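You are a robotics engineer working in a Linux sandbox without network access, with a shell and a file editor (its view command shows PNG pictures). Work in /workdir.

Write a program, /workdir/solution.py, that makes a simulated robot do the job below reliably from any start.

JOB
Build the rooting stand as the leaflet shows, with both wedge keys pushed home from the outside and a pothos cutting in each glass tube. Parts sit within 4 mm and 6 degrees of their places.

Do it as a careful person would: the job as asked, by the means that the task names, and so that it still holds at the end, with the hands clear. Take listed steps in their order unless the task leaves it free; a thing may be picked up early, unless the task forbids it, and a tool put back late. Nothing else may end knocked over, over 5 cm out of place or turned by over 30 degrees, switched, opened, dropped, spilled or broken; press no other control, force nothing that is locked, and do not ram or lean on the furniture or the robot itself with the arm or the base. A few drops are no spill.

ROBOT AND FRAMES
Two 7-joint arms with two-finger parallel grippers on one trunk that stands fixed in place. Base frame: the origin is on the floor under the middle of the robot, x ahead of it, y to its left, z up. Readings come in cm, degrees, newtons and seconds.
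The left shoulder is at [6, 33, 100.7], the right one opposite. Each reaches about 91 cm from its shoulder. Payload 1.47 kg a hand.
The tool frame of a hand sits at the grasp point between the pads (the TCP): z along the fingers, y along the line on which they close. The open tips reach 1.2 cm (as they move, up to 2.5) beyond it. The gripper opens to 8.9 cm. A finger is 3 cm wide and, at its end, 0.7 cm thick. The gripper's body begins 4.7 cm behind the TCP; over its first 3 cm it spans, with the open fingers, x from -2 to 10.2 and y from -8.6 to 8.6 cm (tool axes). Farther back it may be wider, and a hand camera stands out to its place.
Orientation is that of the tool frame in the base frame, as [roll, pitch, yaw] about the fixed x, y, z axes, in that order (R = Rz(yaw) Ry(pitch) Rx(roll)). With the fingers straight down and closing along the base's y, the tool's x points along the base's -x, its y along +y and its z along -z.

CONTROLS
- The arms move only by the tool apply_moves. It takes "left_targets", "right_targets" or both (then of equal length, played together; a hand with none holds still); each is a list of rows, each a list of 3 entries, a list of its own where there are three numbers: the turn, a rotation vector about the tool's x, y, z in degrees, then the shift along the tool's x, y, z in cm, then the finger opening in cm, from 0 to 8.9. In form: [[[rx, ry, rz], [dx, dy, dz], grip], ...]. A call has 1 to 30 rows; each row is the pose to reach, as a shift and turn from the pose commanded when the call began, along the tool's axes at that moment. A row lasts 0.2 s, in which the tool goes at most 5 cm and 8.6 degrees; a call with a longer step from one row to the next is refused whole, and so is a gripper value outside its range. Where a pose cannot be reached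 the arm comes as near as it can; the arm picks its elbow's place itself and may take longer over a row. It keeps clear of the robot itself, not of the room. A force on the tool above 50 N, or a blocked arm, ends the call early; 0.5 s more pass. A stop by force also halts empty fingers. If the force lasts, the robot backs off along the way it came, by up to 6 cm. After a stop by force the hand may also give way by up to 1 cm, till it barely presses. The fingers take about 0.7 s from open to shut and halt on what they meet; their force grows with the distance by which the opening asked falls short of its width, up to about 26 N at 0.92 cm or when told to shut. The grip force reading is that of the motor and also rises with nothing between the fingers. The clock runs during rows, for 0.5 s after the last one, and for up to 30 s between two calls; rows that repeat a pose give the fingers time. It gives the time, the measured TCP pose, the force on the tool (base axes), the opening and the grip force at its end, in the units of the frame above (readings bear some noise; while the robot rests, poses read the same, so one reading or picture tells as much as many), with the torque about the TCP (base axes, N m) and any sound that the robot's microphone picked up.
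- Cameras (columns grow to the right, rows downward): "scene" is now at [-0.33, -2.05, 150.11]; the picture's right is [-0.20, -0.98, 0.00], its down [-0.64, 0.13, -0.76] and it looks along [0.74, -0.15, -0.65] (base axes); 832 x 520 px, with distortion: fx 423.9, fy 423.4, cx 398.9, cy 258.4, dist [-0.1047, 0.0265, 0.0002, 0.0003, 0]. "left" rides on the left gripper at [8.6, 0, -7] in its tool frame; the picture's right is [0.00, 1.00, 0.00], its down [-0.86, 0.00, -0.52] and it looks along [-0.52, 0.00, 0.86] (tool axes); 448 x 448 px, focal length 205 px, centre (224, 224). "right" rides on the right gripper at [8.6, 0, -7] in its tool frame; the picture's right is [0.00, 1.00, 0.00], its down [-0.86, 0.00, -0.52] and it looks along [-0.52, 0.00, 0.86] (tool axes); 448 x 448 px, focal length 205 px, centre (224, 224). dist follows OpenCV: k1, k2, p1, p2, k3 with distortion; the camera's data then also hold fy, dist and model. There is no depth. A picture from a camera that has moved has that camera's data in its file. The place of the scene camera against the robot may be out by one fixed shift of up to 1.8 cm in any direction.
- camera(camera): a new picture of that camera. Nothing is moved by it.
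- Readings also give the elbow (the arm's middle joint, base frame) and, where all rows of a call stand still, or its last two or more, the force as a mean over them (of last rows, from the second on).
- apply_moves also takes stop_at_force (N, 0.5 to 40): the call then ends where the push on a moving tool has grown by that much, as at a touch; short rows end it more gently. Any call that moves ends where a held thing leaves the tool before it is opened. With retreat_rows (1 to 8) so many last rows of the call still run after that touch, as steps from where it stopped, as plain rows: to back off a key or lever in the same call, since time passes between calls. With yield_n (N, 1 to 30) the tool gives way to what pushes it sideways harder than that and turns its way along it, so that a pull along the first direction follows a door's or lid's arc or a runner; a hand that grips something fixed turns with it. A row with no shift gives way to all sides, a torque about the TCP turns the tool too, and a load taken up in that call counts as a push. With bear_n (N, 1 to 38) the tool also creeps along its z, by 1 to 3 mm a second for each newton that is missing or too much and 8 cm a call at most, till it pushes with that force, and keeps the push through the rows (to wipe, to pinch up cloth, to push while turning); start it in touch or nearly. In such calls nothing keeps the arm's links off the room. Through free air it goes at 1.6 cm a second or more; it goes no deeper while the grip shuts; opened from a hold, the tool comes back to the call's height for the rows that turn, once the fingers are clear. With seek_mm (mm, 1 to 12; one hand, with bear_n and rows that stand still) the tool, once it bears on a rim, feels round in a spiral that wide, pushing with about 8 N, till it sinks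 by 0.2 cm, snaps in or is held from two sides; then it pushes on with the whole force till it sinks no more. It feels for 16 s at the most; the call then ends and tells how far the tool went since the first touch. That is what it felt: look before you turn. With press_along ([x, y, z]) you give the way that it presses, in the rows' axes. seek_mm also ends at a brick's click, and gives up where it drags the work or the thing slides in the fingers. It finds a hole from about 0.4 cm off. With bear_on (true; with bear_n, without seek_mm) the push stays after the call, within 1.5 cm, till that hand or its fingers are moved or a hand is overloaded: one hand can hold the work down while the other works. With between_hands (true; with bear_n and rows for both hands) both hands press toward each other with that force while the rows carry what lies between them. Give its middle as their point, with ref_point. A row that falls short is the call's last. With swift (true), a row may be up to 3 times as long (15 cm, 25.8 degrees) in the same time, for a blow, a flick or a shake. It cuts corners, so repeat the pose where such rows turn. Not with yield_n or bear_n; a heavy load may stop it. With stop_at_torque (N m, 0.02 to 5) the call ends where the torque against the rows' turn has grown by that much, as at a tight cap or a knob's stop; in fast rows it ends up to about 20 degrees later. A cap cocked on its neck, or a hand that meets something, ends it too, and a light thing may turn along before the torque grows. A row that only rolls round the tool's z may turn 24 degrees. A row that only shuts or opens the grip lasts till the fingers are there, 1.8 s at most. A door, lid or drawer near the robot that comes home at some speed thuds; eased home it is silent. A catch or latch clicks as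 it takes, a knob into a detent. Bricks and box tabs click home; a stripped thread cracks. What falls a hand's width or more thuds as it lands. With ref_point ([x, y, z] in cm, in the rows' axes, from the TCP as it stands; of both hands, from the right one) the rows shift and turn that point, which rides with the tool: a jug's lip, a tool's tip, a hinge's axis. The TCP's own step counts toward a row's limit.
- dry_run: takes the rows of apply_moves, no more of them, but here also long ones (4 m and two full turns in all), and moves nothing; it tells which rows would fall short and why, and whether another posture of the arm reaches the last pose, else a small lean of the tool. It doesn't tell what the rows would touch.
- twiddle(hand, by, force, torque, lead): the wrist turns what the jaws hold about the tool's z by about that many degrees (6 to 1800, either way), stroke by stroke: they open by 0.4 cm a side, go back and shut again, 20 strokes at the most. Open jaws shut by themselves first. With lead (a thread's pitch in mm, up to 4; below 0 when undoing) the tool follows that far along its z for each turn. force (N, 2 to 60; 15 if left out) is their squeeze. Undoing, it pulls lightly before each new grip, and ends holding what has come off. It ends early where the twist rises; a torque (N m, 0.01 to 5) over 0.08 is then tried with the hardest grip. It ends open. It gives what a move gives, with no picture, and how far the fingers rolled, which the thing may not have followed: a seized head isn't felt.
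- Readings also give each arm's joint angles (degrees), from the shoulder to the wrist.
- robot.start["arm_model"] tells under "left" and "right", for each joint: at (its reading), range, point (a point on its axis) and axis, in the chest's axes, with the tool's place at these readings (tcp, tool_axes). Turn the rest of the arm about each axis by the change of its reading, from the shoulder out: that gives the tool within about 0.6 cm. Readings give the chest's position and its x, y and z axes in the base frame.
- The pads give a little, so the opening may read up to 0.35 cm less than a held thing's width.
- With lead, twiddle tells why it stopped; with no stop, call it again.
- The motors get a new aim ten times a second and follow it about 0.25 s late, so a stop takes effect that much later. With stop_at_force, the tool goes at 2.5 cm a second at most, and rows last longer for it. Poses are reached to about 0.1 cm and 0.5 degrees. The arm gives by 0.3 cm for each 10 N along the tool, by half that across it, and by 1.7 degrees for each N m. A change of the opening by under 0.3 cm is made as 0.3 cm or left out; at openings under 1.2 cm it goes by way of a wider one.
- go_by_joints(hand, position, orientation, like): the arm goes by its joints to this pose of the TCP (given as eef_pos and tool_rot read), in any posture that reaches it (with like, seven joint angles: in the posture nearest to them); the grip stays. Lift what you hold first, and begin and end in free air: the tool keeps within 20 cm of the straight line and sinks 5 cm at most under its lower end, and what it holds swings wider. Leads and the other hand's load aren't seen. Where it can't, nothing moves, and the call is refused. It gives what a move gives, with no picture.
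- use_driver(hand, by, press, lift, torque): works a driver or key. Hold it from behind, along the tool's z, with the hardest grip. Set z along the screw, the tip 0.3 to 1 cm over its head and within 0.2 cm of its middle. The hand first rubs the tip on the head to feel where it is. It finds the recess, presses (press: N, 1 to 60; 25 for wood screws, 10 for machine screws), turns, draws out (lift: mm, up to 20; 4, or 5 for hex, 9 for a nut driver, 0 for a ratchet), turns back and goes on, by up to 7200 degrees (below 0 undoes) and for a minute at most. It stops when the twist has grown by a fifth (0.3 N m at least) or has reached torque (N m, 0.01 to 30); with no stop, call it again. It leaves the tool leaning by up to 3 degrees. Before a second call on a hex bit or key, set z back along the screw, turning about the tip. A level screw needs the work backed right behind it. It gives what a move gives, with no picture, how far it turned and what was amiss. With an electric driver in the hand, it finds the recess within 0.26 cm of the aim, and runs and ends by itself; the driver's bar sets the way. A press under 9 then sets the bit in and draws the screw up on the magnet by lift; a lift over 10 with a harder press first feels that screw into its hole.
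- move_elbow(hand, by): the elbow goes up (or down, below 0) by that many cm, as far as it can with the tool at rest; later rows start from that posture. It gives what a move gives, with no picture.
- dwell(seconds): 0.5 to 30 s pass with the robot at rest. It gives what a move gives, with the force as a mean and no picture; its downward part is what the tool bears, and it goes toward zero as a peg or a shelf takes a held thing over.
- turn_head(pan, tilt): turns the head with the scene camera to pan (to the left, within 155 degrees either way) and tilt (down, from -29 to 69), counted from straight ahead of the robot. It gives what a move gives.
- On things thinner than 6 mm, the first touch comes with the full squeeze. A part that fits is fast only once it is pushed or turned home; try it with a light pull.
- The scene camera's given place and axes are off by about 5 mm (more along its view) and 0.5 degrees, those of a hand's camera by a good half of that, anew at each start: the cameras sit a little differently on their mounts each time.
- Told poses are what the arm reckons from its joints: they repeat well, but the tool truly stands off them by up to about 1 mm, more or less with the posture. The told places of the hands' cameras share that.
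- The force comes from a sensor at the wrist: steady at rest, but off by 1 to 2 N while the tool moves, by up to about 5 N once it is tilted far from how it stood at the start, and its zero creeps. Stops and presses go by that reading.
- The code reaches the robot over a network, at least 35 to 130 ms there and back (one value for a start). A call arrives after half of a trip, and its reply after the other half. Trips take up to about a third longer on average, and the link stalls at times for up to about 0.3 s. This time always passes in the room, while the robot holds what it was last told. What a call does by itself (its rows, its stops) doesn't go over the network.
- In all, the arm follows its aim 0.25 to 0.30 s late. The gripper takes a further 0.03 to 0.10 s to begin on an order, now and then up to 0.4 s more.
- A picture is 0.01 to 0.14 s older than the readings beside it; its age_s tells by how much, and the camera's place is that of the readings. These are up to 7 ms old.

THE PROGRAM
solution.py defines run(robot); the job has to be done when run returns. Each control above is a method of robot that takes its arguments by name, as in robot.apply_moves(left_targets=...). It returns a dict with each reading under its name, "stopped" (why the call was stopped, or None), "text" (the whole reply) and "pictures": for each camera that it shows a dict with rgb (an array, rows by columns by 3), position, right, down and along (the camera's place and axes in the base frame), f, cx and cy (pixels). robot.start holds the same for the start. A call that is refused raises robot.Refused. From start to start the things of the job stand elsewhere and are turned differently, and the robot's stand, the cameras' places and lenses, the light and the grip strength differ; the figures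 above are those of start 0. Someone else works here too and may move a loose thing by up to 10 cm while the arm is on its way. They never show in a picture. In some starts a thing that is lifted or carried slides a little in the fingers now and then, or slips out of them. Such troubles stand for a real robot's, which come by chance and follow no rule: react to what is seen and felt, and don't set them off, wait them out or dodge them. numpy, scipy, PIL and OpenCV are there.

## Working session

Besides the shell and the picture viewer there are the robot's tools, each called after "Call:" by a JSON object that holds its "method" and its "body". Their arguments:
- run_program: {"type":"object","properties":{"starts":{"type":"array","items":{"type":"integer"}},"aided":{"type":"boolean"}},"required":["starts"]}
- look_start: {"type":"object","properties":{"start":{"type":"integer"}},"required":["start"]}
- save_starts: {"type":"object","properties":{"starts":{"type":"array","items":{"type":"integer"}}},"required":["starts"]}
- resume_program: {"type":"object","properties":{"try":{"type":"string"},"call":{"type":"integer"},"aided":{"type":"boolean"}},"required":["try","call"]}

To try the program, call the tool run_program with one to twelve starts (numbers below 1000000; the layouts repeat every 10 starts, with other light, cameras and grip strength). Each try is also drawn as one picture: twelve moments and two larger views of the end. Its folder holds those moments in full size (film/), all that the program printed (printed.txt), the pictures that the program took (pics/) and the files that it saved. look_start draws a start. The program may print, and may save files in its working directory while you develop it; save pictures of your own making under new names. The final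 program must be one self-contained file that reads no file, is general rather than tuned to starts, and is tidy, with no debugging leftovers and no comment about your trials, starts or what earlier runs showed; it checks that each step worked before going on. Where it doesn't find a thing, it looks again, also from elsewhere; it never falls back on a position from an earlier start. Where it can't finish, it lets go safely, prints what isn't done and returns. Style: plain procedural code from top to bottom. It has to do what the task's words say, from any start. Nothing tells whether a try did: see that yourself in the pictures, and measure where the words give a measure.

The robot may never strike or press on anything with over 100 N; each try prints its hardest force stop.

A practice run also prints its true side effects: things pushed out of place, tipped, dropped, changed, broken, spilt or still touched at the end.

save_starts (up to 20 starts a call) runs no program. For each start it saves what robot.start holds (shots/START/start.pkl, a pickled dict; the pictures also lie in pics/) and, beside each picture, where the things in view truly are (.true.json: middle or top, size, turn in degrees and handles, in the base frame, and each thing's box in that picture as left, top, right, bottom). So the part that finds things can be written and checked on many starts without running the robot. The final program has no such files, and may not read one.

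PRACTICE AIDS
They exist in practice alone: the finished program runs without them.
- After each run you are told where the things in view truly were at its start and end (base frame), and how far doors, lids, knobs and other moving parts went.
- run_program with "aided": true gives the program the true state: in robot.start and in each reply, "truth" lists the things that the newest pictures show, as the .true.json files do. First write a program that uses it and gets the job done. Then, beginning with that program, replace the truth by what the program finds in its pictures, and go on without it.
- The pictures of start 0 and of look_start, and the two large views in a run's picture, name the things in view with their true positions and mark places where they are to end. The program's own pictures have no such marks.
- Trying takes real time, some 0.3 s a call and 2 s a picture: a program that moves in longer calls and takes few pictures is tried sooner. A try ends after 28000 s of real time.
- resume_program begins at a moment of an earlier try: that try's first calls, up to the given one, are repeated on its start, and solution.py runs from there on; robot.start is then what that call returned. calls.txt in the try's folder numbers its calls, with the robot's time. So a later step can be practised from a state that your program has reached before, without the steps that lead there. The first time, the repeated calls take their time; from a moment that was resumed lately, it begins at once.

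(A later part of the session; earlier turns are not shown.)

```bash
cd /workdir && sed -n 901,1330p solution.py
```

```text
    views = []
    for (x, y), distance, azimuth in LOOKOUTS[hand]:
        go(hand, viewpoint(hand, (x - aside, y + aside, S["table"] + 1), distance, azimuth + 4 * aside), FULL_OPEN)
        views.append(picture(hand))
    return views


def roots():
    return [name for name, thing in THINGS.items() if thing["on"] is None and thing["hand"] is None]


def root(name):
    return root(THINGS[name]["on"]) if THINGS[name]["on"] else name


def leaning(T, lean):
    return nudged(T, np.array([0, 0, 0, 0, lean, 0.0]), (0, 0, 0.7))


def enter(name):
    """Enters a thing that is still to be found, with what it holds."""
    nowhere = flat(*SHOULDER[SEEN_BY[name]][:2], -100, 0 if "holder" in name else 90)
    add(name, nowhere)
    contents = {"block": ("upright", (-2.8, 2.8), 0.3), "tube holder": ("tube", RACK_HOLES, 0.6),
                "cutting holder": ("cutting", RACK_HOLES, 7.4)}
    if name in contents:
        kind, places, z = contents[name]
        for k, x in enumerate(places):
            slots = [(name, leaning(flat(x, 0, z, 0), lean)) for lean in (LEANS if name == "block" else [0])]
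            add(f"{kind} {k + 1}", nowhere @ slots[0][1], name)["slots"] = slots


def survey():
    """Finds all the things, the height of the table and the cameras' places on the hands."""
    for hand in HANDS:
        move(hand, raised(hand, S["aim"][hand], S["table"] + 29))
    views = {hand: overview(hand) for hand in HANDS[::-1]}
    S["surveyed"] = views["left"] + views["right"]
    for name, hand in SEEN_BY.items():
        taken = roots()
        enter(name)
        if not search(views[hand], name, taken):
            find_again(name)
        fit(views["left"] + views["right"], {name: RESTING for name in roots()}, mounts=True)
    park("right")
    close = []
    for azimuth, tilt in ((-70, 31), (10, 55)):
        go("left", viewpoint("left", apply(pose("base"), (0, 0, 1)) - (3, 0, 0), 24, azimuth, tilt))
        close.append(picture("left"))
    views = views["left"] + views["right"] + close + [picture("right")]
    fit(views, {name: RESTING + (0, 0, 0.5, 0, 0, 0) for name in roots()}, mounts=True)
    S["table"] = float(np.mean([pose(name)[2, 3] for name in ("base", "wide rail", "long rail")]))
    for name in roots():
        put(name, flat(*pose(name)[:2, 3], S["table"], heading(pose(name)[:3, 0])))
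    fit(views, {name: RESTING for name in roots()}, mounts=True)
    for name in roots():
        THINGS[name]["lost"] = match(name) < FOUND
    S["bare"] = cover(views[:-1], 0).min(0).filled(1) < 0.5
    S["bare"] |= np.any([footprint(name, 1.0) for name in roots()], 0)
    S["bare"] = cv2.medianBlur(np.uint8(S["bare"]), 7) > 0
    S["homes"] = [pose("base")] * 2


def base_is_off():
    """Whether the base has been moved from its place, where both hands reach it, and may still be slid back."""
    moved = any(np.linalg.norm(pose("base")[:3, 3] - T[:3, 3]) > 1.5 for T in S["homes"])
    return moved and not THINGS["wide rail"]["on"]


def look_for(name):
    """Searches the table for a thing, from one set of places after another. Tells whether it was found.

    If it is found where it was, the alarm was false, and less is asked of its match from then on.
    """
    before, views = pose(name), []
    first = HANDS[int(before[1, 3] < -5)]
    for hand, aside, needed in zip((first, other(first)) * 2, (0, 0, 4, 4), (0.6, 0.52, FOUND, FOUND)):
        if not held_by(hand):
            views = views[-3:] + overview(hand, aside)
            if search(views, name, [n for n in roots() if n != name], needed):
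                break
    THINGS[name]["alarms"] += np.linalg.norm(pose(name)[:3, 3] - before[:3, 3]) < 0.7
    if name == "base" and base_is_off():
        raise Trouble("the base has been moved")
    return not THINGS[name]["lost"]


def find_again(name):
    if not look_for(name):
        raise Trouble(f"the {name} was not found")


def still_there(name, views):
    """Tells whether a thing shows where it was or close by, and makes its pose more exact."""
    bottom = root(name)
    before, trials = pose(bottom) if perched(bottom) else on_table(bottom, pose(bottom)), []
    for shift in NEARBY:
        put(bottom, shifted(before, shift))
        weaker = fit(views, {bottom: level_slack(bottom, RESTING)}, (4, 3, 2, 1.5))
        trials.append(((weaker + match(bottom)) / 2 - 0.05 * shift.any(), pose(bottom)))
        if trials[-1][0] > 0.66:
            break
    score, T = max(trials, key=lambda trial: trial[0])
    there = score > 0.47 - 0.07 * min(THINGS[bottom]["alarms"], 2) and np.linalg.norm(T[:3, 3] - before[:3, 3]) < 0.8
    put(bottom, T if there else before)
    return there


def all_in_place(views):
    """Tells whether all that should show in the pictures does. What does not is looked for."""
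    missing = []
    for name in roots():
        before = pose(name)
        fit(views, {name: level_slack(name, RESTING)}, (4, 3, 2, 1.5))
        put(name, before)
        if match(name) < 0.28 and THINGS[name]["count"] >= 25 and THINGS[name]["alarms"] < 2:
            missing.append(name)
    for name in missing:
        look_for(name)
    return not missing


def leans_anew(name, views):
    """An upright stands loosely in the block. Tells whether it shows with a new lean, and gives it that."""
    if THINGS[name]["on"] != "block":
        return False
    before, trials = pose(name), []
    for lean in LEANS:
        put(name, leaning(before, lean))
        fit(views, {name: LOOSE * (1, 1, 1, 0.2, 1, 1)}, (4, 3, 2, 1.5))
        trials.append((match(name) - 0.25 * (lean != 0), pose(name)))
    score, T = max(trials, key=lambda trial: trial[0])
    anew = score > 0.3 and angle_between(T[:3, 2], before[:3, 2]) > 3
    put(name, T if anew else before)
    return anew


# ---------------------------------------------------------------- ways to take the parts

# Heights on a part at which it can be taken when it lies, and its widths there.
SPOTS = {"upright": [(12.9, 2.56), (7.8, 3.56)], "tube": [(12.9, 2.66), (8.0, 2.66), (3.5, 2.66)],
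         "cutting": [(1.2, 3.2)]}
SQUEEZE = {"tube": 1.8, "cutting": 2.5}     # what the fingers are told to shut to, where that is not fully


def fingers_at(point, azimuth, tilt, width, edge=-1.5):
    """The tool pose that has a point of the fingers' end at a place: their lower corner, or another by its x."""
    R = tool_axes(azimuth, tilt)
    return frame(np.asarray(point, float) - R @ (edge, 0, tip_reach(width)), R)


def drawn_back(T, by):
    return T @ frame((0, 0, -by))


def option(hand, T, width, gape, cost, back=7.0, rise=2.5, spin=0):
    """A way to take a thing: its width between the fingers, their opening before, and how far it is lifted.

    A round thing that is taken from one side counts as spun about its axis by so much from then on.
    """
    return dict(hand=hand, T=T, width=width, gape=gape, cost=cost, back=back, rise=rise, spin=flat(0, 0, 0, spin))


def board_by_holes(name):
    """The corners of the fingers reach into two holes of a rail or the base, and pinch the wood between them."""
    T, top, options = pose(name), THINGS[name]["shape"]["high"][2], []
    T = T @ flat(0, 0, 0, 90 * np.sign(T[0, 1] + 1e-9))
    for hand, tilt, aside in product(HANDS, (45, 38, 31, 25, 20, 53, 60), (0, -4.8, 4.8)):
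        depth = min(1.05, 1.15 * np.sin(np.radians(2 * tilt)))
        grasp = T @ fingers_at((-depth / np.tan(np.radians(2 * tilt)), aside, top - depth), 0, tilt, WEB)
        cost = 0.015 * abs(tilt - 45) + 0.2 * abs(aside) + 0.3 * (hand == "right")
        options.append(option(hand, grasp, WEB, 3.4, cost))
    return options


def upright_by_top(name):
    T = pose(name)
    return [option("left", T @ fingers_at((0, 0, UPRIGHT_TOP - 4.5), 90 * np.sign(T[0, 1]), tilt, 1.2, 0.0),
                   1.2, 3.0, 0.01 * tilt, back=8.5) for tilt in range(10, 70, 5)]


def key_by_head(name):
    """The fingers pinch the head's sides, best so that the tongue stays free; the camera may be over either end."""
    options = []
    for hand, side, lean, off in product(HANDS, (1, -1), (0, 7, 14, 21, 30, -12, -24, -36), (1.05, 0.2, -0.6)):
        height = 0.3 + 1.5 * abs(np.sin(np.radians(lean)))
        point = (1.2 + off - (1.3 - height) * np.tan(np.radians(lean)), 0, height)
        grasp = pose(name) @ fingers_at(point, 90 + 90 * side, side * lean, 1.2, 0.0)
        options.append(option(hand, grasp, 1.2, 2.6, 0.01 * abs(lean) + 0.15 * (side < 0) + 0.3 * (1.05 - off)))
    return options


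def round_by_side(name, z, width, tilts, rise):
    """The fingers' lower corner is beside the axis, at a height on the thing."""
    azimuth = 90 - 90 * np.sign(pose(name)[0, 0] + 1e-9)
    return [option("right", pose(name) @ fingers_at((0, 0, z), azimuth, tilt, width), width, width + 0.8,
                   0.01 * abs(tilt - tilts[0]), rise=rise) for tilt in tilts]


def over_table(T, width):
    """How far a hand that points down has to be drawn back for its finger tips to clear the table."""
    corners = apply(T, np.c_[rectangle(1.5, width / 2 + 1.1), np.full(4, tip_reach(width))])
    return max(0, (S["table"] + 0.2 - corners[:, 2].min()) / max(-T[2, 2], 0.1))


def across_lying(name):
    """The fingers come down across a long part that lies. Stood up again, it has the hand at its side."""
    options, level = [], on_table(name, pose(name))
    spots = SPOTS[name[:-2]] if level[2, 0] > 0.5 else [(11.5, 1.2), (8.0, 1.2)]    # else an upright lies on its edge
    spins = [0] if "upright" in name else range(-50, 51, 10)
    for (z, width), tilt, spin, flip in product(spots, (60, 70, 80, 90, 105, 120), spins, (0, 180)):
        hold = fingers_at((0, 0, z), heading(-level[2]), tilt, width, 0.0) @ flat(0, 0, 0.7, flip)
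        grasp = pose(name) @ flat(0, 0, 0, spin) @ hold
        back, cost = max(over_table(grasp, width), over_table(level @ hold, width)), 0.01 * (tilt - 60 + abs(spin))
        if back < (1.2 if "upright" in name else 0.55):
            options += [option(hand, drawn_back(grasp, back), width, width + 0.8, cost, spin=spin) for hand in HANDS]
    return options


def next_up(name):
    """The side of a thing that is to be up when it is next laid down. A toppled key is turned back step by step."""
    up = on_table(name, pose(name))[2, :3]
    return up if "key" not in name else UP if up[2] > -0.5 else np.array([-1.0, 0, 0])


def key_to_tip(name):
    """The fingers take a toppled key's head from above, or aslant so that they clear the table once it is tipped."""
    up, new, options = on_table(name, pose(name))[2, :3], next_up(name), []
    axis, angle, points = unit(np.cross(up, new)), angle_between(up, new), THINGS[name]["shape"]["points"]
    width = 2 - KEY_HEAD if abs(axis[0]) > 0.7 else 1.2
    for hand, share, flip in product(HANDS, (-0.3, 0, 0.36, 0.64), (0, 180)):
        fingers = -turn(axis * angle * share) @ up
        low, far = ((points @ side).min() + 0.2 + 1.5 * abs(np.sin(np.radians(angle * part)))
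                    for side, part in ((up, share), (new, 1 - share)))
        far += (0.7 - 1.5 * share) * (share <= 0)
        tip = np.linalg.solve([up, new, axis], [low, far, axis[0] * (2 - width / 2)])
        grasp = frame(tip, np.c_[np.cross(axis, fingers), axis, fingers]) @ flat(0, 0, -tip_reach(width), flip)
        options.append(option(hand, pose(name) @ grasp, width, width + 1.0, 0.3 * abs(share)))
    return options


def ways_to_take(name):
    kind = name.rstrip(" 1234")
    if kind == "key":
        return key_to_tip(name) if toppled(name) else key_by_head(name)
    if kind not in SPOTS:
        return board_by_holes(name)
    if toppled(name):
        return across_lying(name)
    if kind == "tube":
        return round_by_side(name, TUBE_TOP - 2.0, 2.66, (50, 55, 60, 65, 45, 40), 3.4)
    return upright_by_top(name) if kind == "upright" else round_by_side(name, 0.15, 3.2, (55, 60, 65, 50, 45), STEM + 1)


def best_option(name, goals, hands=HANDS):
    """The way to take a thing that keeps the hand clear and within reach, there and at the thing's later poses.

    The first of these is where it will be let go.
    """
    points, best, chosen = cloud(name), -np.inf, None
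    hands = [hand for hand in hands if not held_by(hand) and abs(middle_of(name)[1] - SHOULDER[hand][1]) < 50]
    for way in sorted((way for way in ways_to_take(name) if way["hand"] in hands), key=lambda way: way["cost"]):
        if 1.2 - way["cost"] <= best:
            break
        hand, hold = way["hand"], inverse(pose(name) @ way["spin"]) @ way["T"]
        poses = [way["T"]] + [goal @ hold for goal in goals]
        lifted = shifted(way["T"], (max(T[2, 3] for T in goals + [pose(name)]) - pose(name)[2, 3] + 2) * UP)
        over = max(stretch(hand, T) for T in poses + [lifted, drawn_back(way["T"], way["back"])]) - ARM
        if over < 0.6 and all(abs(azimuth_of(T)) < 135 and T[2, 0] > -0.6 for T in poses):
            for T in poses[:2]:
                back = drawn_back(T, way["back"])
                poses += [drawn_back(T, 3), back] + [raised(hand, back, back[2, 3] + z) for z in (3, 6, 9)]
            gap = min([hand_gap(T, way["gape"], points) for T in poses]
                      + [hand_gap(shifted(way["T"], z * UP), way["width"], points) for z in (3, 6, 9)])
            worth = min(gap, 1.2) - way["cost"] - max(0, over + 1) / 2
            if gap > 0.05 and worth > best:
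                best, chosen = worth, way
    return chosen


# ---------------------------------------------------------------- taking and carrying

def approach(name, goals, hands=HANDS):
    """Brings the open fingers round a thing, looking on the way whether all is still where it was."""
    for _ in range(5):
        way = best_option(name, goals(), hands)
        if way is None:
            raise Trouble(f"the {name} cannot be reached")
        hand, hold = way["hand"], inverse(pose(name)) @ way["T"]
        park(other(hand))
        go(hand, drawn_back(way["T"], way["back"]), way["gape"])
        views = [picture(hand)]
        if leans_anew(name, views):
            continue
        if not still_there(name, views):
            find_again(root(name))
        elif all_in_place(views):
            T = pose(name) @ hold
            if not move(hand, drawn_back(T, 4), T, stop_at_force=5) and still_there(name, [picture(hand)]):
                if np.linalg.norm((pose(name) @ hold - tool_pose(hand))[:3, 3]) < 0.4:
                    return way, hold
            move(hand, drawn_back(T, way["back"]))
    raise Trouble(f"the fingers could not be brought to the {name}")


def take(name, goals, hands=HANDS):
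    """Grips a thing, lifts it and sees that it has come along."""
    thing = THINGS[name]
    if thing["hand"]:
        return
    way, hold = approach(name, goals, hands)
    hand, origin, hold = way["hand"], pose(name) @ way["spin"], inverse(way["spin"]) @ hold
    error = inverse(origin @ hold) @ tool_pose(hand)
    if abs(grip(hand, SQUEEZE.get(name[:-2], 0)) - way["width"] + 0.05) > 0.3:
        grip(hand, way["gape"])
        move(hand, drawn_back(S["aim"][hand], way["back"]))
        lose(name)
        raise Trouble(f"the {name} is not between the fingers")
    error = frame(error[:3, 3] * (1, 0, 1), turn(turn_of(error[:3, :3]) * (0, 1, 0)))
    lift = way["rise"] * (UP if toppled(name) else origin[:3, 2])
    thing.update(origin=(thing["on"], origin, lift), hand=hand, on=None, T=inverse(hold @ error), way=way,
                 pivot=apply(hold, (-0.5, 0, tip_reach(way["width"]) - 1)))
    bring(name, shifted(pose(name), lift), step=1.0)
    score = measure_held(name, picture(hand))
    if pose(name)[2, 3] < origin[2, 3] + lift[2] - 0.45:
        lower_back(name)
        raise Trouble(f"the {name} slid in the fingers and was put back")
    if score > 0.6:
        # The fingers centre what they hold, so what seems to be left over is an error in the camera's place.
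        across = 0.7 * apply(thing["T"], thing["pivot"])[1] * np.array([0, -1, 0])
        S["camera"][hand], thing["T"] = shifted(S["camera"][hand], across), shifted(thing["T"], across)


def tool_for(name, goal):
    return goal @ inverse(THINGS[name]["T"])


def bring(name, *goals, **options):
    """Moves a held thing through poses of its own. Gives the reason if it was stopped."""
    thing = THINGS[name]
    stopped = move(thing["hand"], *[tool_for(name, goal) for goal in goals], **options)
    if opening(thing["hand"]) < thing["way"]["width"] - 0.45 or "left the tool" in (stopped or ""):
        let_go(name)
        lose(name)
        raise Trouble(f"the {name} slipped out of the fingers")
    return stopped


def carry(name, goal, ahead=0.0):
    """Takes the held thing to a pose, at the least height that clears everything.

    With ahead, it stays low till it is so far in front of its goal, and only rises there. If the arm is stopped on
    the way, it goes high over everything instead, in a new posture.
    """
    hand, points = THINGS[name]["hand"], cloud()
    start, front = S["aim"][hand] @ THINGS[name]["T"], shifted(goal, (-ahead, 0, 0))
    lowest = max(start[2, 3], S["table"] + 3.8, 0 if ahead else goal[2, 3])
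    for level in np.arange(lowest, max(lowest + 1, S["table"] + 30), 1.0):
        high = max(level, goal[2, 3])
        stops = [(start, level)] + [(front, level), (front, high)] * bool(ahead) + [(goal, high)]
        stops = [shifted(T, (z - T[2, 3]) * UP) for T, z in stops]
        if all(hand_gap(T, opening(hand), points) > 0.9 and load_gap(T, name, points) > (1.0 if ahead else 1.3)
               for T in through([tool_for(name, stop) for stop in stops], 1.5)[1:-1]):
            break
    if bring(name, *stops, goal, step=2.0):
        move(hand, raised(hand, S["aim"][hand], ceiling() + 22))
        travel(hand, raised(hand, tool_for(name, goal), ceiling() + 22))
        if bring(name, goal, step=2.0):
            raise Trouble(f"the {name} could not be carried to its place")


def measure_held(name, view):
    """Finds how a held thing lies between the fingers: it may have slid down along the pads or turned on them.

    An upright shows only its edge to the camera of the hand that holds it, so the other hand looks as well.
    """
    thing, trials = THINGS[name], []
    views = [view] + [picture(other(thing["hand"])) for _ in range(name.startswith("upright"))]
    before, across = thing["T"], abs(thing["T"][1, :3]) > 0.7
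    down = -tool_pose(thing["hand"])[2, :3]
    for slide, swing in [(0, 0.15)] + [(slide, 2.0) for slide in np.arange(0, 3.1, 0.5)]:
        thing["T"] = shifted(before, slide * down)
        fit(views, {name: np.r_[np.where(across, 0.06, 0.2), np.where(across, swing, 0.15)]}, (4, 3, 2, 1.5))
        trials.append((match(name) - (0.05 + 3 / (thing["count"] + 5)) * (swing > 1) - 0.02 * (slide > 0), thing["T"]))
    score, thing["T"] = max(trials, key=lambda trial: trial[0])
    return score


def let_go(name, on=None):
    """Opens the fingers and draws them back the way they came."""
    thing = THINGS[name]
    hand, way = thing["hand"], thing["way"]
    thing.update(T=pose(name), hand=None, on=on, pivot=(0, 0, 0))
    grip(hand, way["gape"])
    move(hand, drawn_back(S["aim"][hand], way["back"]), step=1.5)


def lower_back(name):
    """Lowers the held thing to where it was taken from and lets go."""
    on, origin, _ = THINGS[name]["origin"]
    bring(name, shifted(origin, -0.1 * UP), step=0.15, stop_at_force=2.5)
    let_go(name, on)
    put(name, origin)


def put_back():
    """Returns whatever the hands hold to where it was taken from."""
    for name in filter(None, map(held_by, HANDS)):
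        thing = THINGS[name]
        carry(name, shifted(*thing["origin"][1:]))
        measure_held(name, picture(thing["hand"]))
        lower_back(name)


def give_up():
    """Lowers whatever the hands still hold till it rests on something, and lets go."""
    for name in filter(None, map(held_by, HANDS)):
        height = apply(pose(name), THINGS[name]["shape"]["points"])[:, 2].min() - S["table"]
        bring(name, shifted(pose(name), -height * UP), step=0.4, stop_at_force=2.5)
        let_go(name)


def set_down(name, place):
    """Carries the held thing to a free place on the table and leaves it there."""
    hand = THINGS[name]["hand"]
    for _ in range(3):
        goal = place()
        carry(name, shifted(goal, 3.8 * UP))
        view = picture(hand)
        measure_held(name, view)
```

```bash
cd /workdir && sed -n 1331,1731p solution.py
```

```text
        if all_in_place([view]):
            bring(name, shifted(goal, 0.6 * UP), step=0.4, stop_at_force=4)
            bring(name, shifted(goal, -0.1 * UP), step=0.15, stop_at_force=2.5)
            if pose(name)[2, 3] < goal[2, 3] + 0.5:
                break
    else:
        raise Trouble(f"the {name} could not be set down")
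    let_go(name)
    put(name, on_table(name, pose(name)))
    if not still_there(name, [picture(hand)]):
        find_again(name)


# ---------------------------------------------------------------- making room

def free_place(name, near, pull, turns=None, least=0.25):
    """The roomiest pose for a thing on the table, not behind or right of the base, drawn towards a point; or None."""
    taken = np.any([footprint(n, 0.1) for n in roots() if n != name], 0)
    to_things, to_edge = (cv2.distanceTransform(np.uint8(m), cv2.DIST_L2, 5) / 4 for m in (~taken, S["bare"]))
    (x, y), best, place = pose("base")[:2, 3], -np.inf, None
    for R in turns or [turn((yaw + 90 * np.sign(pose(name)[1, 0] + 1e-9)) * UP) for yaw in range(-12, 13, 3)]:
        outside = beyond(name, frame(R=R), KERNEL)
        body, fingers = np.uint8(outside < 0), np.uint8(outside < (0.4 if "rail" in name else 1.3))
        room = np.minimum(cv2.erode(to_things, fingers), cv2.erode(to_edge, body, borderValue=0))
        merit = np.minimum(room, 2.0) - pull * np.linalg.norm(GRID - near, axis=-1)
        merit[(room < least) | (GRID[..., 0] > min(x, 68)) | (GRID[..., 1] < y - 10)] = -np.inf
        cell = np.unravel_index(merit.argmax(), merit.shape)
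        if merit[cell] > best:
            best, place = merit[cell], on_table(name, frame((*GRID[cell], 0), R))
    return place


def shift_aside(name, near, pull, turns=None):
    """Moves a thing to a free place on the table."""
    def place():
        T = free_place(name, near, pull, turns)
        if T is None:
            raise Trouble(f"there is no room on the table for the {name}")
        return T

    take(name, lambda: [place()])
    set_down(name, place)


def lay_out(name, wanted):
    """Moves a thing to open table, turned as near to a wanted heading as the hand can manage.

    A toppled key is tipped back on the way, if that can be done. What stays toppled gets its top to the left,
    where there is room for the hand.
    """
    near = pose("base")[:2, 3] - (14, 0)
    for up, off in product((next_up(name), None), sorted(range(-150, 181, 30), key=abs)):
        R = on_table(name, pose(name), up)[:3, :3]
        swing = wanted - heading(R[:, 0]) if R[2, 2] > 0.7 else 90 - heading(R[:, 2] - 0.1 * R[:, 0])
        turns = [turn((swing + off) * UP) @ R]
        place = free_place(name, near, 0.3, turns)
        if place is not None and best_option(name, [place]):
            return shift_aside(name, near, 0.3, turns)
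    raise Trouble(f"the {name} cannot be reached")


def fetch(name, goals, hands=HANDS):
    """Takes a part in a way that suits its seat. If it lies badly for that, it is first laid out on open table."""
    for _ in range(5):
        if name not in roots() or not ("key" in name and toppled(name)) and best_option(name, goals(), hands):
            break
        lay_out(name, heading(goals()[0][:3, 0]))
    take(name, goals, hands)


def slide_base_back():
    """Takes the base, just clear of the table, back to where it first stood."""
    home = S["homes"].pop()
    way, hold = approach("base", lambda: [home])
    hand = way["hand"]
    if abs(grip(hand, 0) - WEB) < 0.3:
        move(hand, shifted(S["aim"][hand], 0.5 * UP), shifted(home @ hold, 0.5 * UP), step=0.4, stop_at_force=18)
        put("base", on_table("base", tool_pose(hand) @ inverse(hold)))
        move(hand, pose("base") @ hold, step=0.15)
    grip(hand, way["gape"])
    move(hand, drawn_back(S["aim"][hand], way["back"]), step=1.5)
    if not still_there("base", [picture(hand)]):
        find_again("base")


def next_move():
    """The first of the fewest moves of things on the table that end with the long rail in front of the base."""
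    y = pose("base")[1, 3]
    back, front, last = ("wide rail", (100, y), 2.0), ("wide rail", (0, y), 2.0), ("long rail", (54, y + 2), 0.03)
    keys = [(f"key {k}", (54, 42), 0.3) for k in (1, 2)]
    before = {name: pose(name) for name in roots()}
    for plan in ([last], [back, last], [front, last], keys + [last], keys + [back, last], keys + [front, last]):
        moves = []
        for name, near, pull in plan:
            place = free_place(name, near, pull, least=0.35)
            if place is not None and np.linalg.norm(place[:3, 3] - pose(name)[:3, 3]) > 2:
                moves.append((name, near, pull))
                put(name, place)
        for name, T in before.items():
            put(name, T)
        if last in moves:
            return moves[0]
    raise Trouble("there is no room to bring the long rail within reach")


def bring_near(name):
    """Makes room in front of the base and lays the long rail there: behind the stand it would be out of reach."""
    put_back()
    for _ in range(8):
        upper = [n for n in roots() if n != name and not THINGS[n]["lost"] and perched(n)]
        if upper:
            shift_aside(upper[0], pose(upper[0])[:2, 3], 0.3)
        elif perched(name) or pose(name)[0, 3] > pose("base")[0, 3]:
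            shift_aside(*next_move())
        else:
            return
    raise Trouble(f"the {name} could not be brought within reach")


# ---------------------------------------------------------------- fitting the parts

FOOT = BASE_TOP - TENON     # the height of an upright's foot over the base's
DECK = FOOT + LONG_STEP + RAIL
TUBE_FOOT = 0.8
AHEAD = 11.0                # small parts are carried low, and raised so far in front of the stand
TAPS = [(0, 0), (-1, 0), (1, 0), (0, 1), (0, -1), (-1, 1), (1, -1), (-1, -1), (1, 1), (-2, 0), (2, 0), (0, 2), (0, -2)]


def seat(name, up=0.0):
    """A part's pose in the stand, raised by so much, and turned end for end if that is nearer to how it is now.

    Of a part that lies, the side that is now up, where the hand will be, is to face the robot.
    """
    T, now = pose("base") @ shifted(THINGS[name]["seat"], up * UP), pose(name)
    suits = (T[:3, 0] + UP) @ now[:3, 0] - 3 * T[0, 1] * now[2, 1] * toppled(name)
    return T if suits > 0 else T @ flat(0, 0, 0, 180)


def in_seat(name):
    return THINGS[name]["on"] == "base" and np.linalg.norm(pose(name)[:3, 3] - seat(name)[:3, 3]) < 0.4


def present(name, place, ahead=0.0):
    """Carries the held part to a place by the stand, and looks at both from there."""
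    for _ in range(3):
        carry(name, place(), ahead * (pose(name)[2, 3] < place()[2, 3] - 3))
        view = picture(THINGS[name]["hand"])
        if still_there("base", [view]):
            measure_held(name, view)
            return
        find_again("base")
    raise Trouble("the stand does not show where it should")


def feel_in(name, goal, entries, spread=0.08, push=5.0, short=0.0):
    """Lowers the held part into its seat. Where it lands on the rim of an opening, it tries a little to the side."""
    for height in entries:
        for tap in TAPS:
            aside = shifted(goal, spread * np.r_[tap, 0])
            bring(name, shifted(aside, (height + 0.4) * UP), step=0.4, stop_at_force=4)
            bring(name, shifted(aside, (height - 0.55) * UP), step=0.12, stop_at_force=2.5)
            if pose(name)[2, 3] < goal[2, 3] + height - 0.35:
                goal = aside
                break
        else:
            raise Trouble(f"the {name} does not go in")
    bring(name, shifted(goal, (short + 0.5) * UP), step=0.4, stop_at_force=push)
    landed = bring(name, shifted(goal, (short or -0.9) * UP), step=0.1, stop_at_force=push)
    if pose(name)[2, 3] > goal[2, 3] + short + 0.45 or not (landed or short):
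        raise Trouble(f"the {name} does not come to rest in its seat")


def sits(name, local, views):
    """Tells whether a part shows in its seat, given in the base's frame. If it shows higher up, it gets that pose."""
    thing, trials = THINGS[name], []
    thing.update(on="base", T=pose("base") @ local)
    if not still_there("base", views):
        return False
    goal = pose(name)
    for height in (0, 0.8, 1.6, 2.4):
        put(name, shifted(goal, height * UP))
        fit(views, {name: SEATED * (2, 2, 2, 1, 1, 1)})
        trials.append((match(name) - 0.05 * (height > 0), pose(name)))
    score, T = max(trials, key=lambda trial: trial[0])
    high = T[2, 3] > goal[2, 3] + 0.4
    thing.update(lost=score < FOUND, T=T if high else goal)
    return score >= FOUND and not high


def insert(name, entries, **how):
    """Puts the held part into its seat and sees that it sits there, if need be from other places too."""
    thing, goal = THINGS[name], seat(name)
    hand, local = thing["hand"], inverse(pose("base")) @ goal
    try:
        feel_in(name, goal, entries, **how)
        let_go(name, "base")
    except Trouble:
        if thing["hand"]:
            raise
    for azimuth in (None, 0, 35):
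        if azimuth is not None:
            top = apply(pose("base") @ local, thing["shape"]["level"] * UP)
            go(hand, viewpoint(hand, top, 24, azimuth * (1 if hand == "right" else -1), 65))
        if sits(name, local, [picture(hand)]):
            return
    if thing["lost"]:
        lose(name)
    raise Trouble(f"the {name} does not sit in its place")


def fit_upright(name):
    fetch(name, lambda: [seat(name), seat(name, 3)])
    present(name, lambda: seat(name, TENON + 1.3))
    insert(name, [TENON])


def fit_rail(name):
    step = THINGS[name]["seat"][2, 3] - FOOT
    over = UPRIGHT_TOP + 1.0 - step
    fetch(name, lambda: [seat(name), seat(name, over)])
    present(name, lambda: shifted(seat(name, over), (-7, 0, 0)))
    bring(name, seat(name, over))
    insert(name, [z - step for z in (UPRIGHT_TOP, LONG_STEP) if z > step + 1])


def upright_at(side):
    return max(("upright 1", "upright 2"), key=lambda name: side * pose(name)[1, 3])


def key_seat(side, out=0.0, up=0.0):
    """A key's pose in the upright on one side, drawn out and raised by so much."""
    hole = apply(pose(upright_at(side)), (0, 0, LONG_STEP + RAIL))
    return frame(hole, pose("base")[:3, :3]) @ flat(side * (0.6 - KEY_HEAD + out), 0, up, 90 - 90 * side)


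def look_at_upright(side, views):
    if not still_there("base", views):
        raise Trouble("the stand does not show where it should")
    fit(views, {upright_at(side): SEATED})


def start_key(name, side):
    """Lays the key on the long rail, outside the upright, and slides its tongue halfway into the hole."""
    hand = HANDS[side < 0]
    THINGS[name]["slots"] = [("base", inverse(pose("base")) @ key_seat(side, out)) for out in np.arange(0, 2.2, 0.35)]
    fetch(name, lambda: [key_seat(side), key_seat(side, 4.5, 1.2)], [hand])
    present(name, lambda: key_seat(side, 4.5, 1.2), AHEAD)
    bring(name, key_seat(side, 2.9, 1.2), key_seat(side, 2.9, 0.7))
    look_at_upright(side, [picture(hand)])
    bring(name, key_seat(side, 2.9, -0.5), step=0.08, stop_at_force=1.5)
    up = (inverse(key_seat(side)) @ pose(name))[2, 3] + 0.1
    for aside in (0, 0.09, -0.09, 0.18, -0.18):
        start, end = (key_seat(side, out, up) @ frame((0, aside, 0)) for out in (2.9, 1.1))
        bring(name, shifted(start, 0.3 * UP), start, step=0.3)
        before = force(hand)
        stopped = bring(name, end, step=0.15, stop_at_force=2)
        if not stopped and (force(hand) - before) @ end[:3, 0] < 0.9:
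            let_go(name, "base")
            return
        bring(name, start, step=0.5)
    raise Trouble(f"the {name} does not go into its hole")


def key_gap(name, side):
    """How far the key's head stands off its upright."""
    return max(0.0, (inverse(key_seat(side)) @ pose(name))[0, 3])


def key_shows(name, side, views):
    """Tells whether a key shows clearly on the rail, and if so gives it the pose that it has there."""
    look_at_upright(side, views)
    before, trials = pose(name), []
    for out in np.arange(0, 3.0, 0.4):
        put(name, key_seat(side, out))
        fit(views, {name: np.array([0.3, 0.08, 0.02, 0.1, 0.1, 2.0])})
        trials.append((match(name), pose(name)))
    score, T = max(trials, key=lambda trial: trial[0])
    put(name, T if score > FOUND else before)
    return score > FOUND


def press_key(name, side):
    """Pinches the key's head and the upright together, which drives the wedge home without pushing the stand.

    The width that the fingers then hold tells whether the key is there and home; a picture, whether it has stayed so.
    """
    hand, home = HANDS[side < 0], 1.2 + 2 - KEY_HEAD

    def pinch():
        point = apply(key_seat(side), (2 - home / 2, 0.75 * side, 0.9))
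        return fingers_at(point, along(pose("base"), -90) + 90, 15, home)

    park(other(hand))
    go(hand, drawn_back(pinch(), 5), 6.0)
    if key_shows(name, side, [picture(hand)]) and key_gap(name, side) < 0.12:
        return
    grip(hand, home + 2 * key_gap(name, side) + 0.8)
    move(hand, pinch(), stop_at_force=4)
    grip(hand, home + key_gap(name, side) + 0.3)
    felt = abs(grip(hand, 0) - home) < 0.3
    grip(hand, opening(hand) + 0.9)
    move(hand, drawn_back(S["aim"][hand], 5))
    if felt:
        put(name, key_seat(side))
    if not key_shows(name, side, [picture(hand)]) and not felt:
        lose(name)
        raise Trouble(f"the {name} is not on the rail")
    if not felt or key_gap(name, side) > 0.3:
        raise Trouble(f"the {name} is not home")


def fit_key(name):
    if THINGS[name]["on"] != "base":
        start_key(name, THINGS[name]["side"])
    press_key(name, THINGS[name]["side"])


def fit_tube(name):
    """The tube is let go a little above its seat where the fingers would otherwise meet the rail or a key."""
    fetch(name, lambda: [seat(name, 1.6), seat(name, DECK + 0.7)])
    present(name, lambda: seat(name, DECK + 1.2 - TUBE_FOOT), AHEAD)
    corner = apply(tool_for(name, seat(name)), (-1.5, 0, tip_reach(2.66)))[2] - pose("base")[2, 3] - DECK
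    short = max(0.0, (0.8 if abs(THINGS[name]["seat"][0, 3]) > 5 else 0.25) - corner)
    insert(name, [z - TUBE_FOOT - 0.5 for z in (DECK, FOOT + WIDE_STEP + RAIL)], short=short)


def fit_cutting(name):
    fetch(name, lambda: [seat(name), seat(name, STEM + 1.5)])
    present(name, lambda: seat(name, STEM + 1.2), AHEAD)
    insert(name, [STEM, PLUG], spread=0.15, push=2.5)


# ---------------------------------------------------------------- the job

def attempt(step, name):
    """Runs a step. After trouble it looks for what is lost and tries again; after more, from the beginning."""
    for count in range(6):
        try:
            if base_is_off():
                slide_base_back()
            if count in (2, 4):
                put_back()
                for hand in HANDS:
                    all_in_place(overview(hand))
            for lost in [n for n in roots() if THINGS[n]["lost"]]:
                look_for(lost)
            if THINGS[name]["lost"] and name in roots():
                raise Trouble(f"the {name} was not found")
            if step is fit_key or not in_seat(name):
                step(name)
            return
        except (Trouble, ValueError, S["robot"].Refused) as trouble:
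            print(f"Try {count + 1}: {trouble}")
    raise Trouble(f"the {name} is not in its place")


def in_order(kind, count, key):
    return sorted((f"{kind} {k + 1}" for k in range(count)), key=lambda name: pose(name)[key])


def steps():
    """Gives every part its seat. The result is the steps of the job, in the leaflet's order.

    The keys are looked at once more after the tubes, whose fitting may have nudged them.
    """
    uprights, keys, rails = in_order("upright", 2, (1, 3)), in_order("key", 2, (1, 0)), ["wide rail", "long rail"]
    tubes, cuttings = in_order("tube", 4, (0, 3)), in_order("cutting", 4, (0, 3))
    seats = ([flat(x, 0, FOOT, 0) for x in (-SLOT, SLOT)] + [flat(0, 0, FOOT + z, 0) for z in (WIDE_STEP, LONG_STEP)]
             + [flat(x, 0, z, 90) for z in (TUBE_FOOT, TUBE_FOOT + TUBE_TOP) for x in HOLES[::-1]])
    for name, local in zip(uprights + rails + tubes + cuttings, seats):
        THINGS[name].update(seat=local, slots=THINGS[name]["slots"] + [("base", local)])
    for name, side in zip(keys, (-1, 1)):
        THINGS[name]["side"] = side
    order = [(bring_near, rails[1:]), (fit_upright, uprights), (fit_rail, rails), (fit_key, keys),
             (fit_tube, tubes), (fit_key, keys[::-1]), (fit_cutting, cuttings)]
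    return [(step, name) for step, names in order for name in names]


def stand_clear():
    """Puts back what is still held and takes the hands away."""
    for action in (put_back, give_up, lambda: park("left"), lambda: park("right")):
        try:
            action()
        except (Trouble, ValueError, S["robot"].Refused) as trouble:
            print(f"While standing clear: {trouble}")


def run(robot):
    begin(robot)
    left_to_do = []
    try:
        survey()
        left_to_do = steps()
        while left_to_do:
            attempt(*left_to_do[0])
            left_to_do.pop(0)
        print("The rooting stand is built.")
    except (Trouble, ValueError, robot.Refused) as trouble:
        parts = [name for k, (_, name) in enumerate(left_to_do) if k == 0 or THINGS[name]["on"] != "base"]
        print(f"Stopped: {trouble}. Not done: {', '.join(dict.fromkeys(parts)) or 'all parts'}.")
    stand_clear()
```

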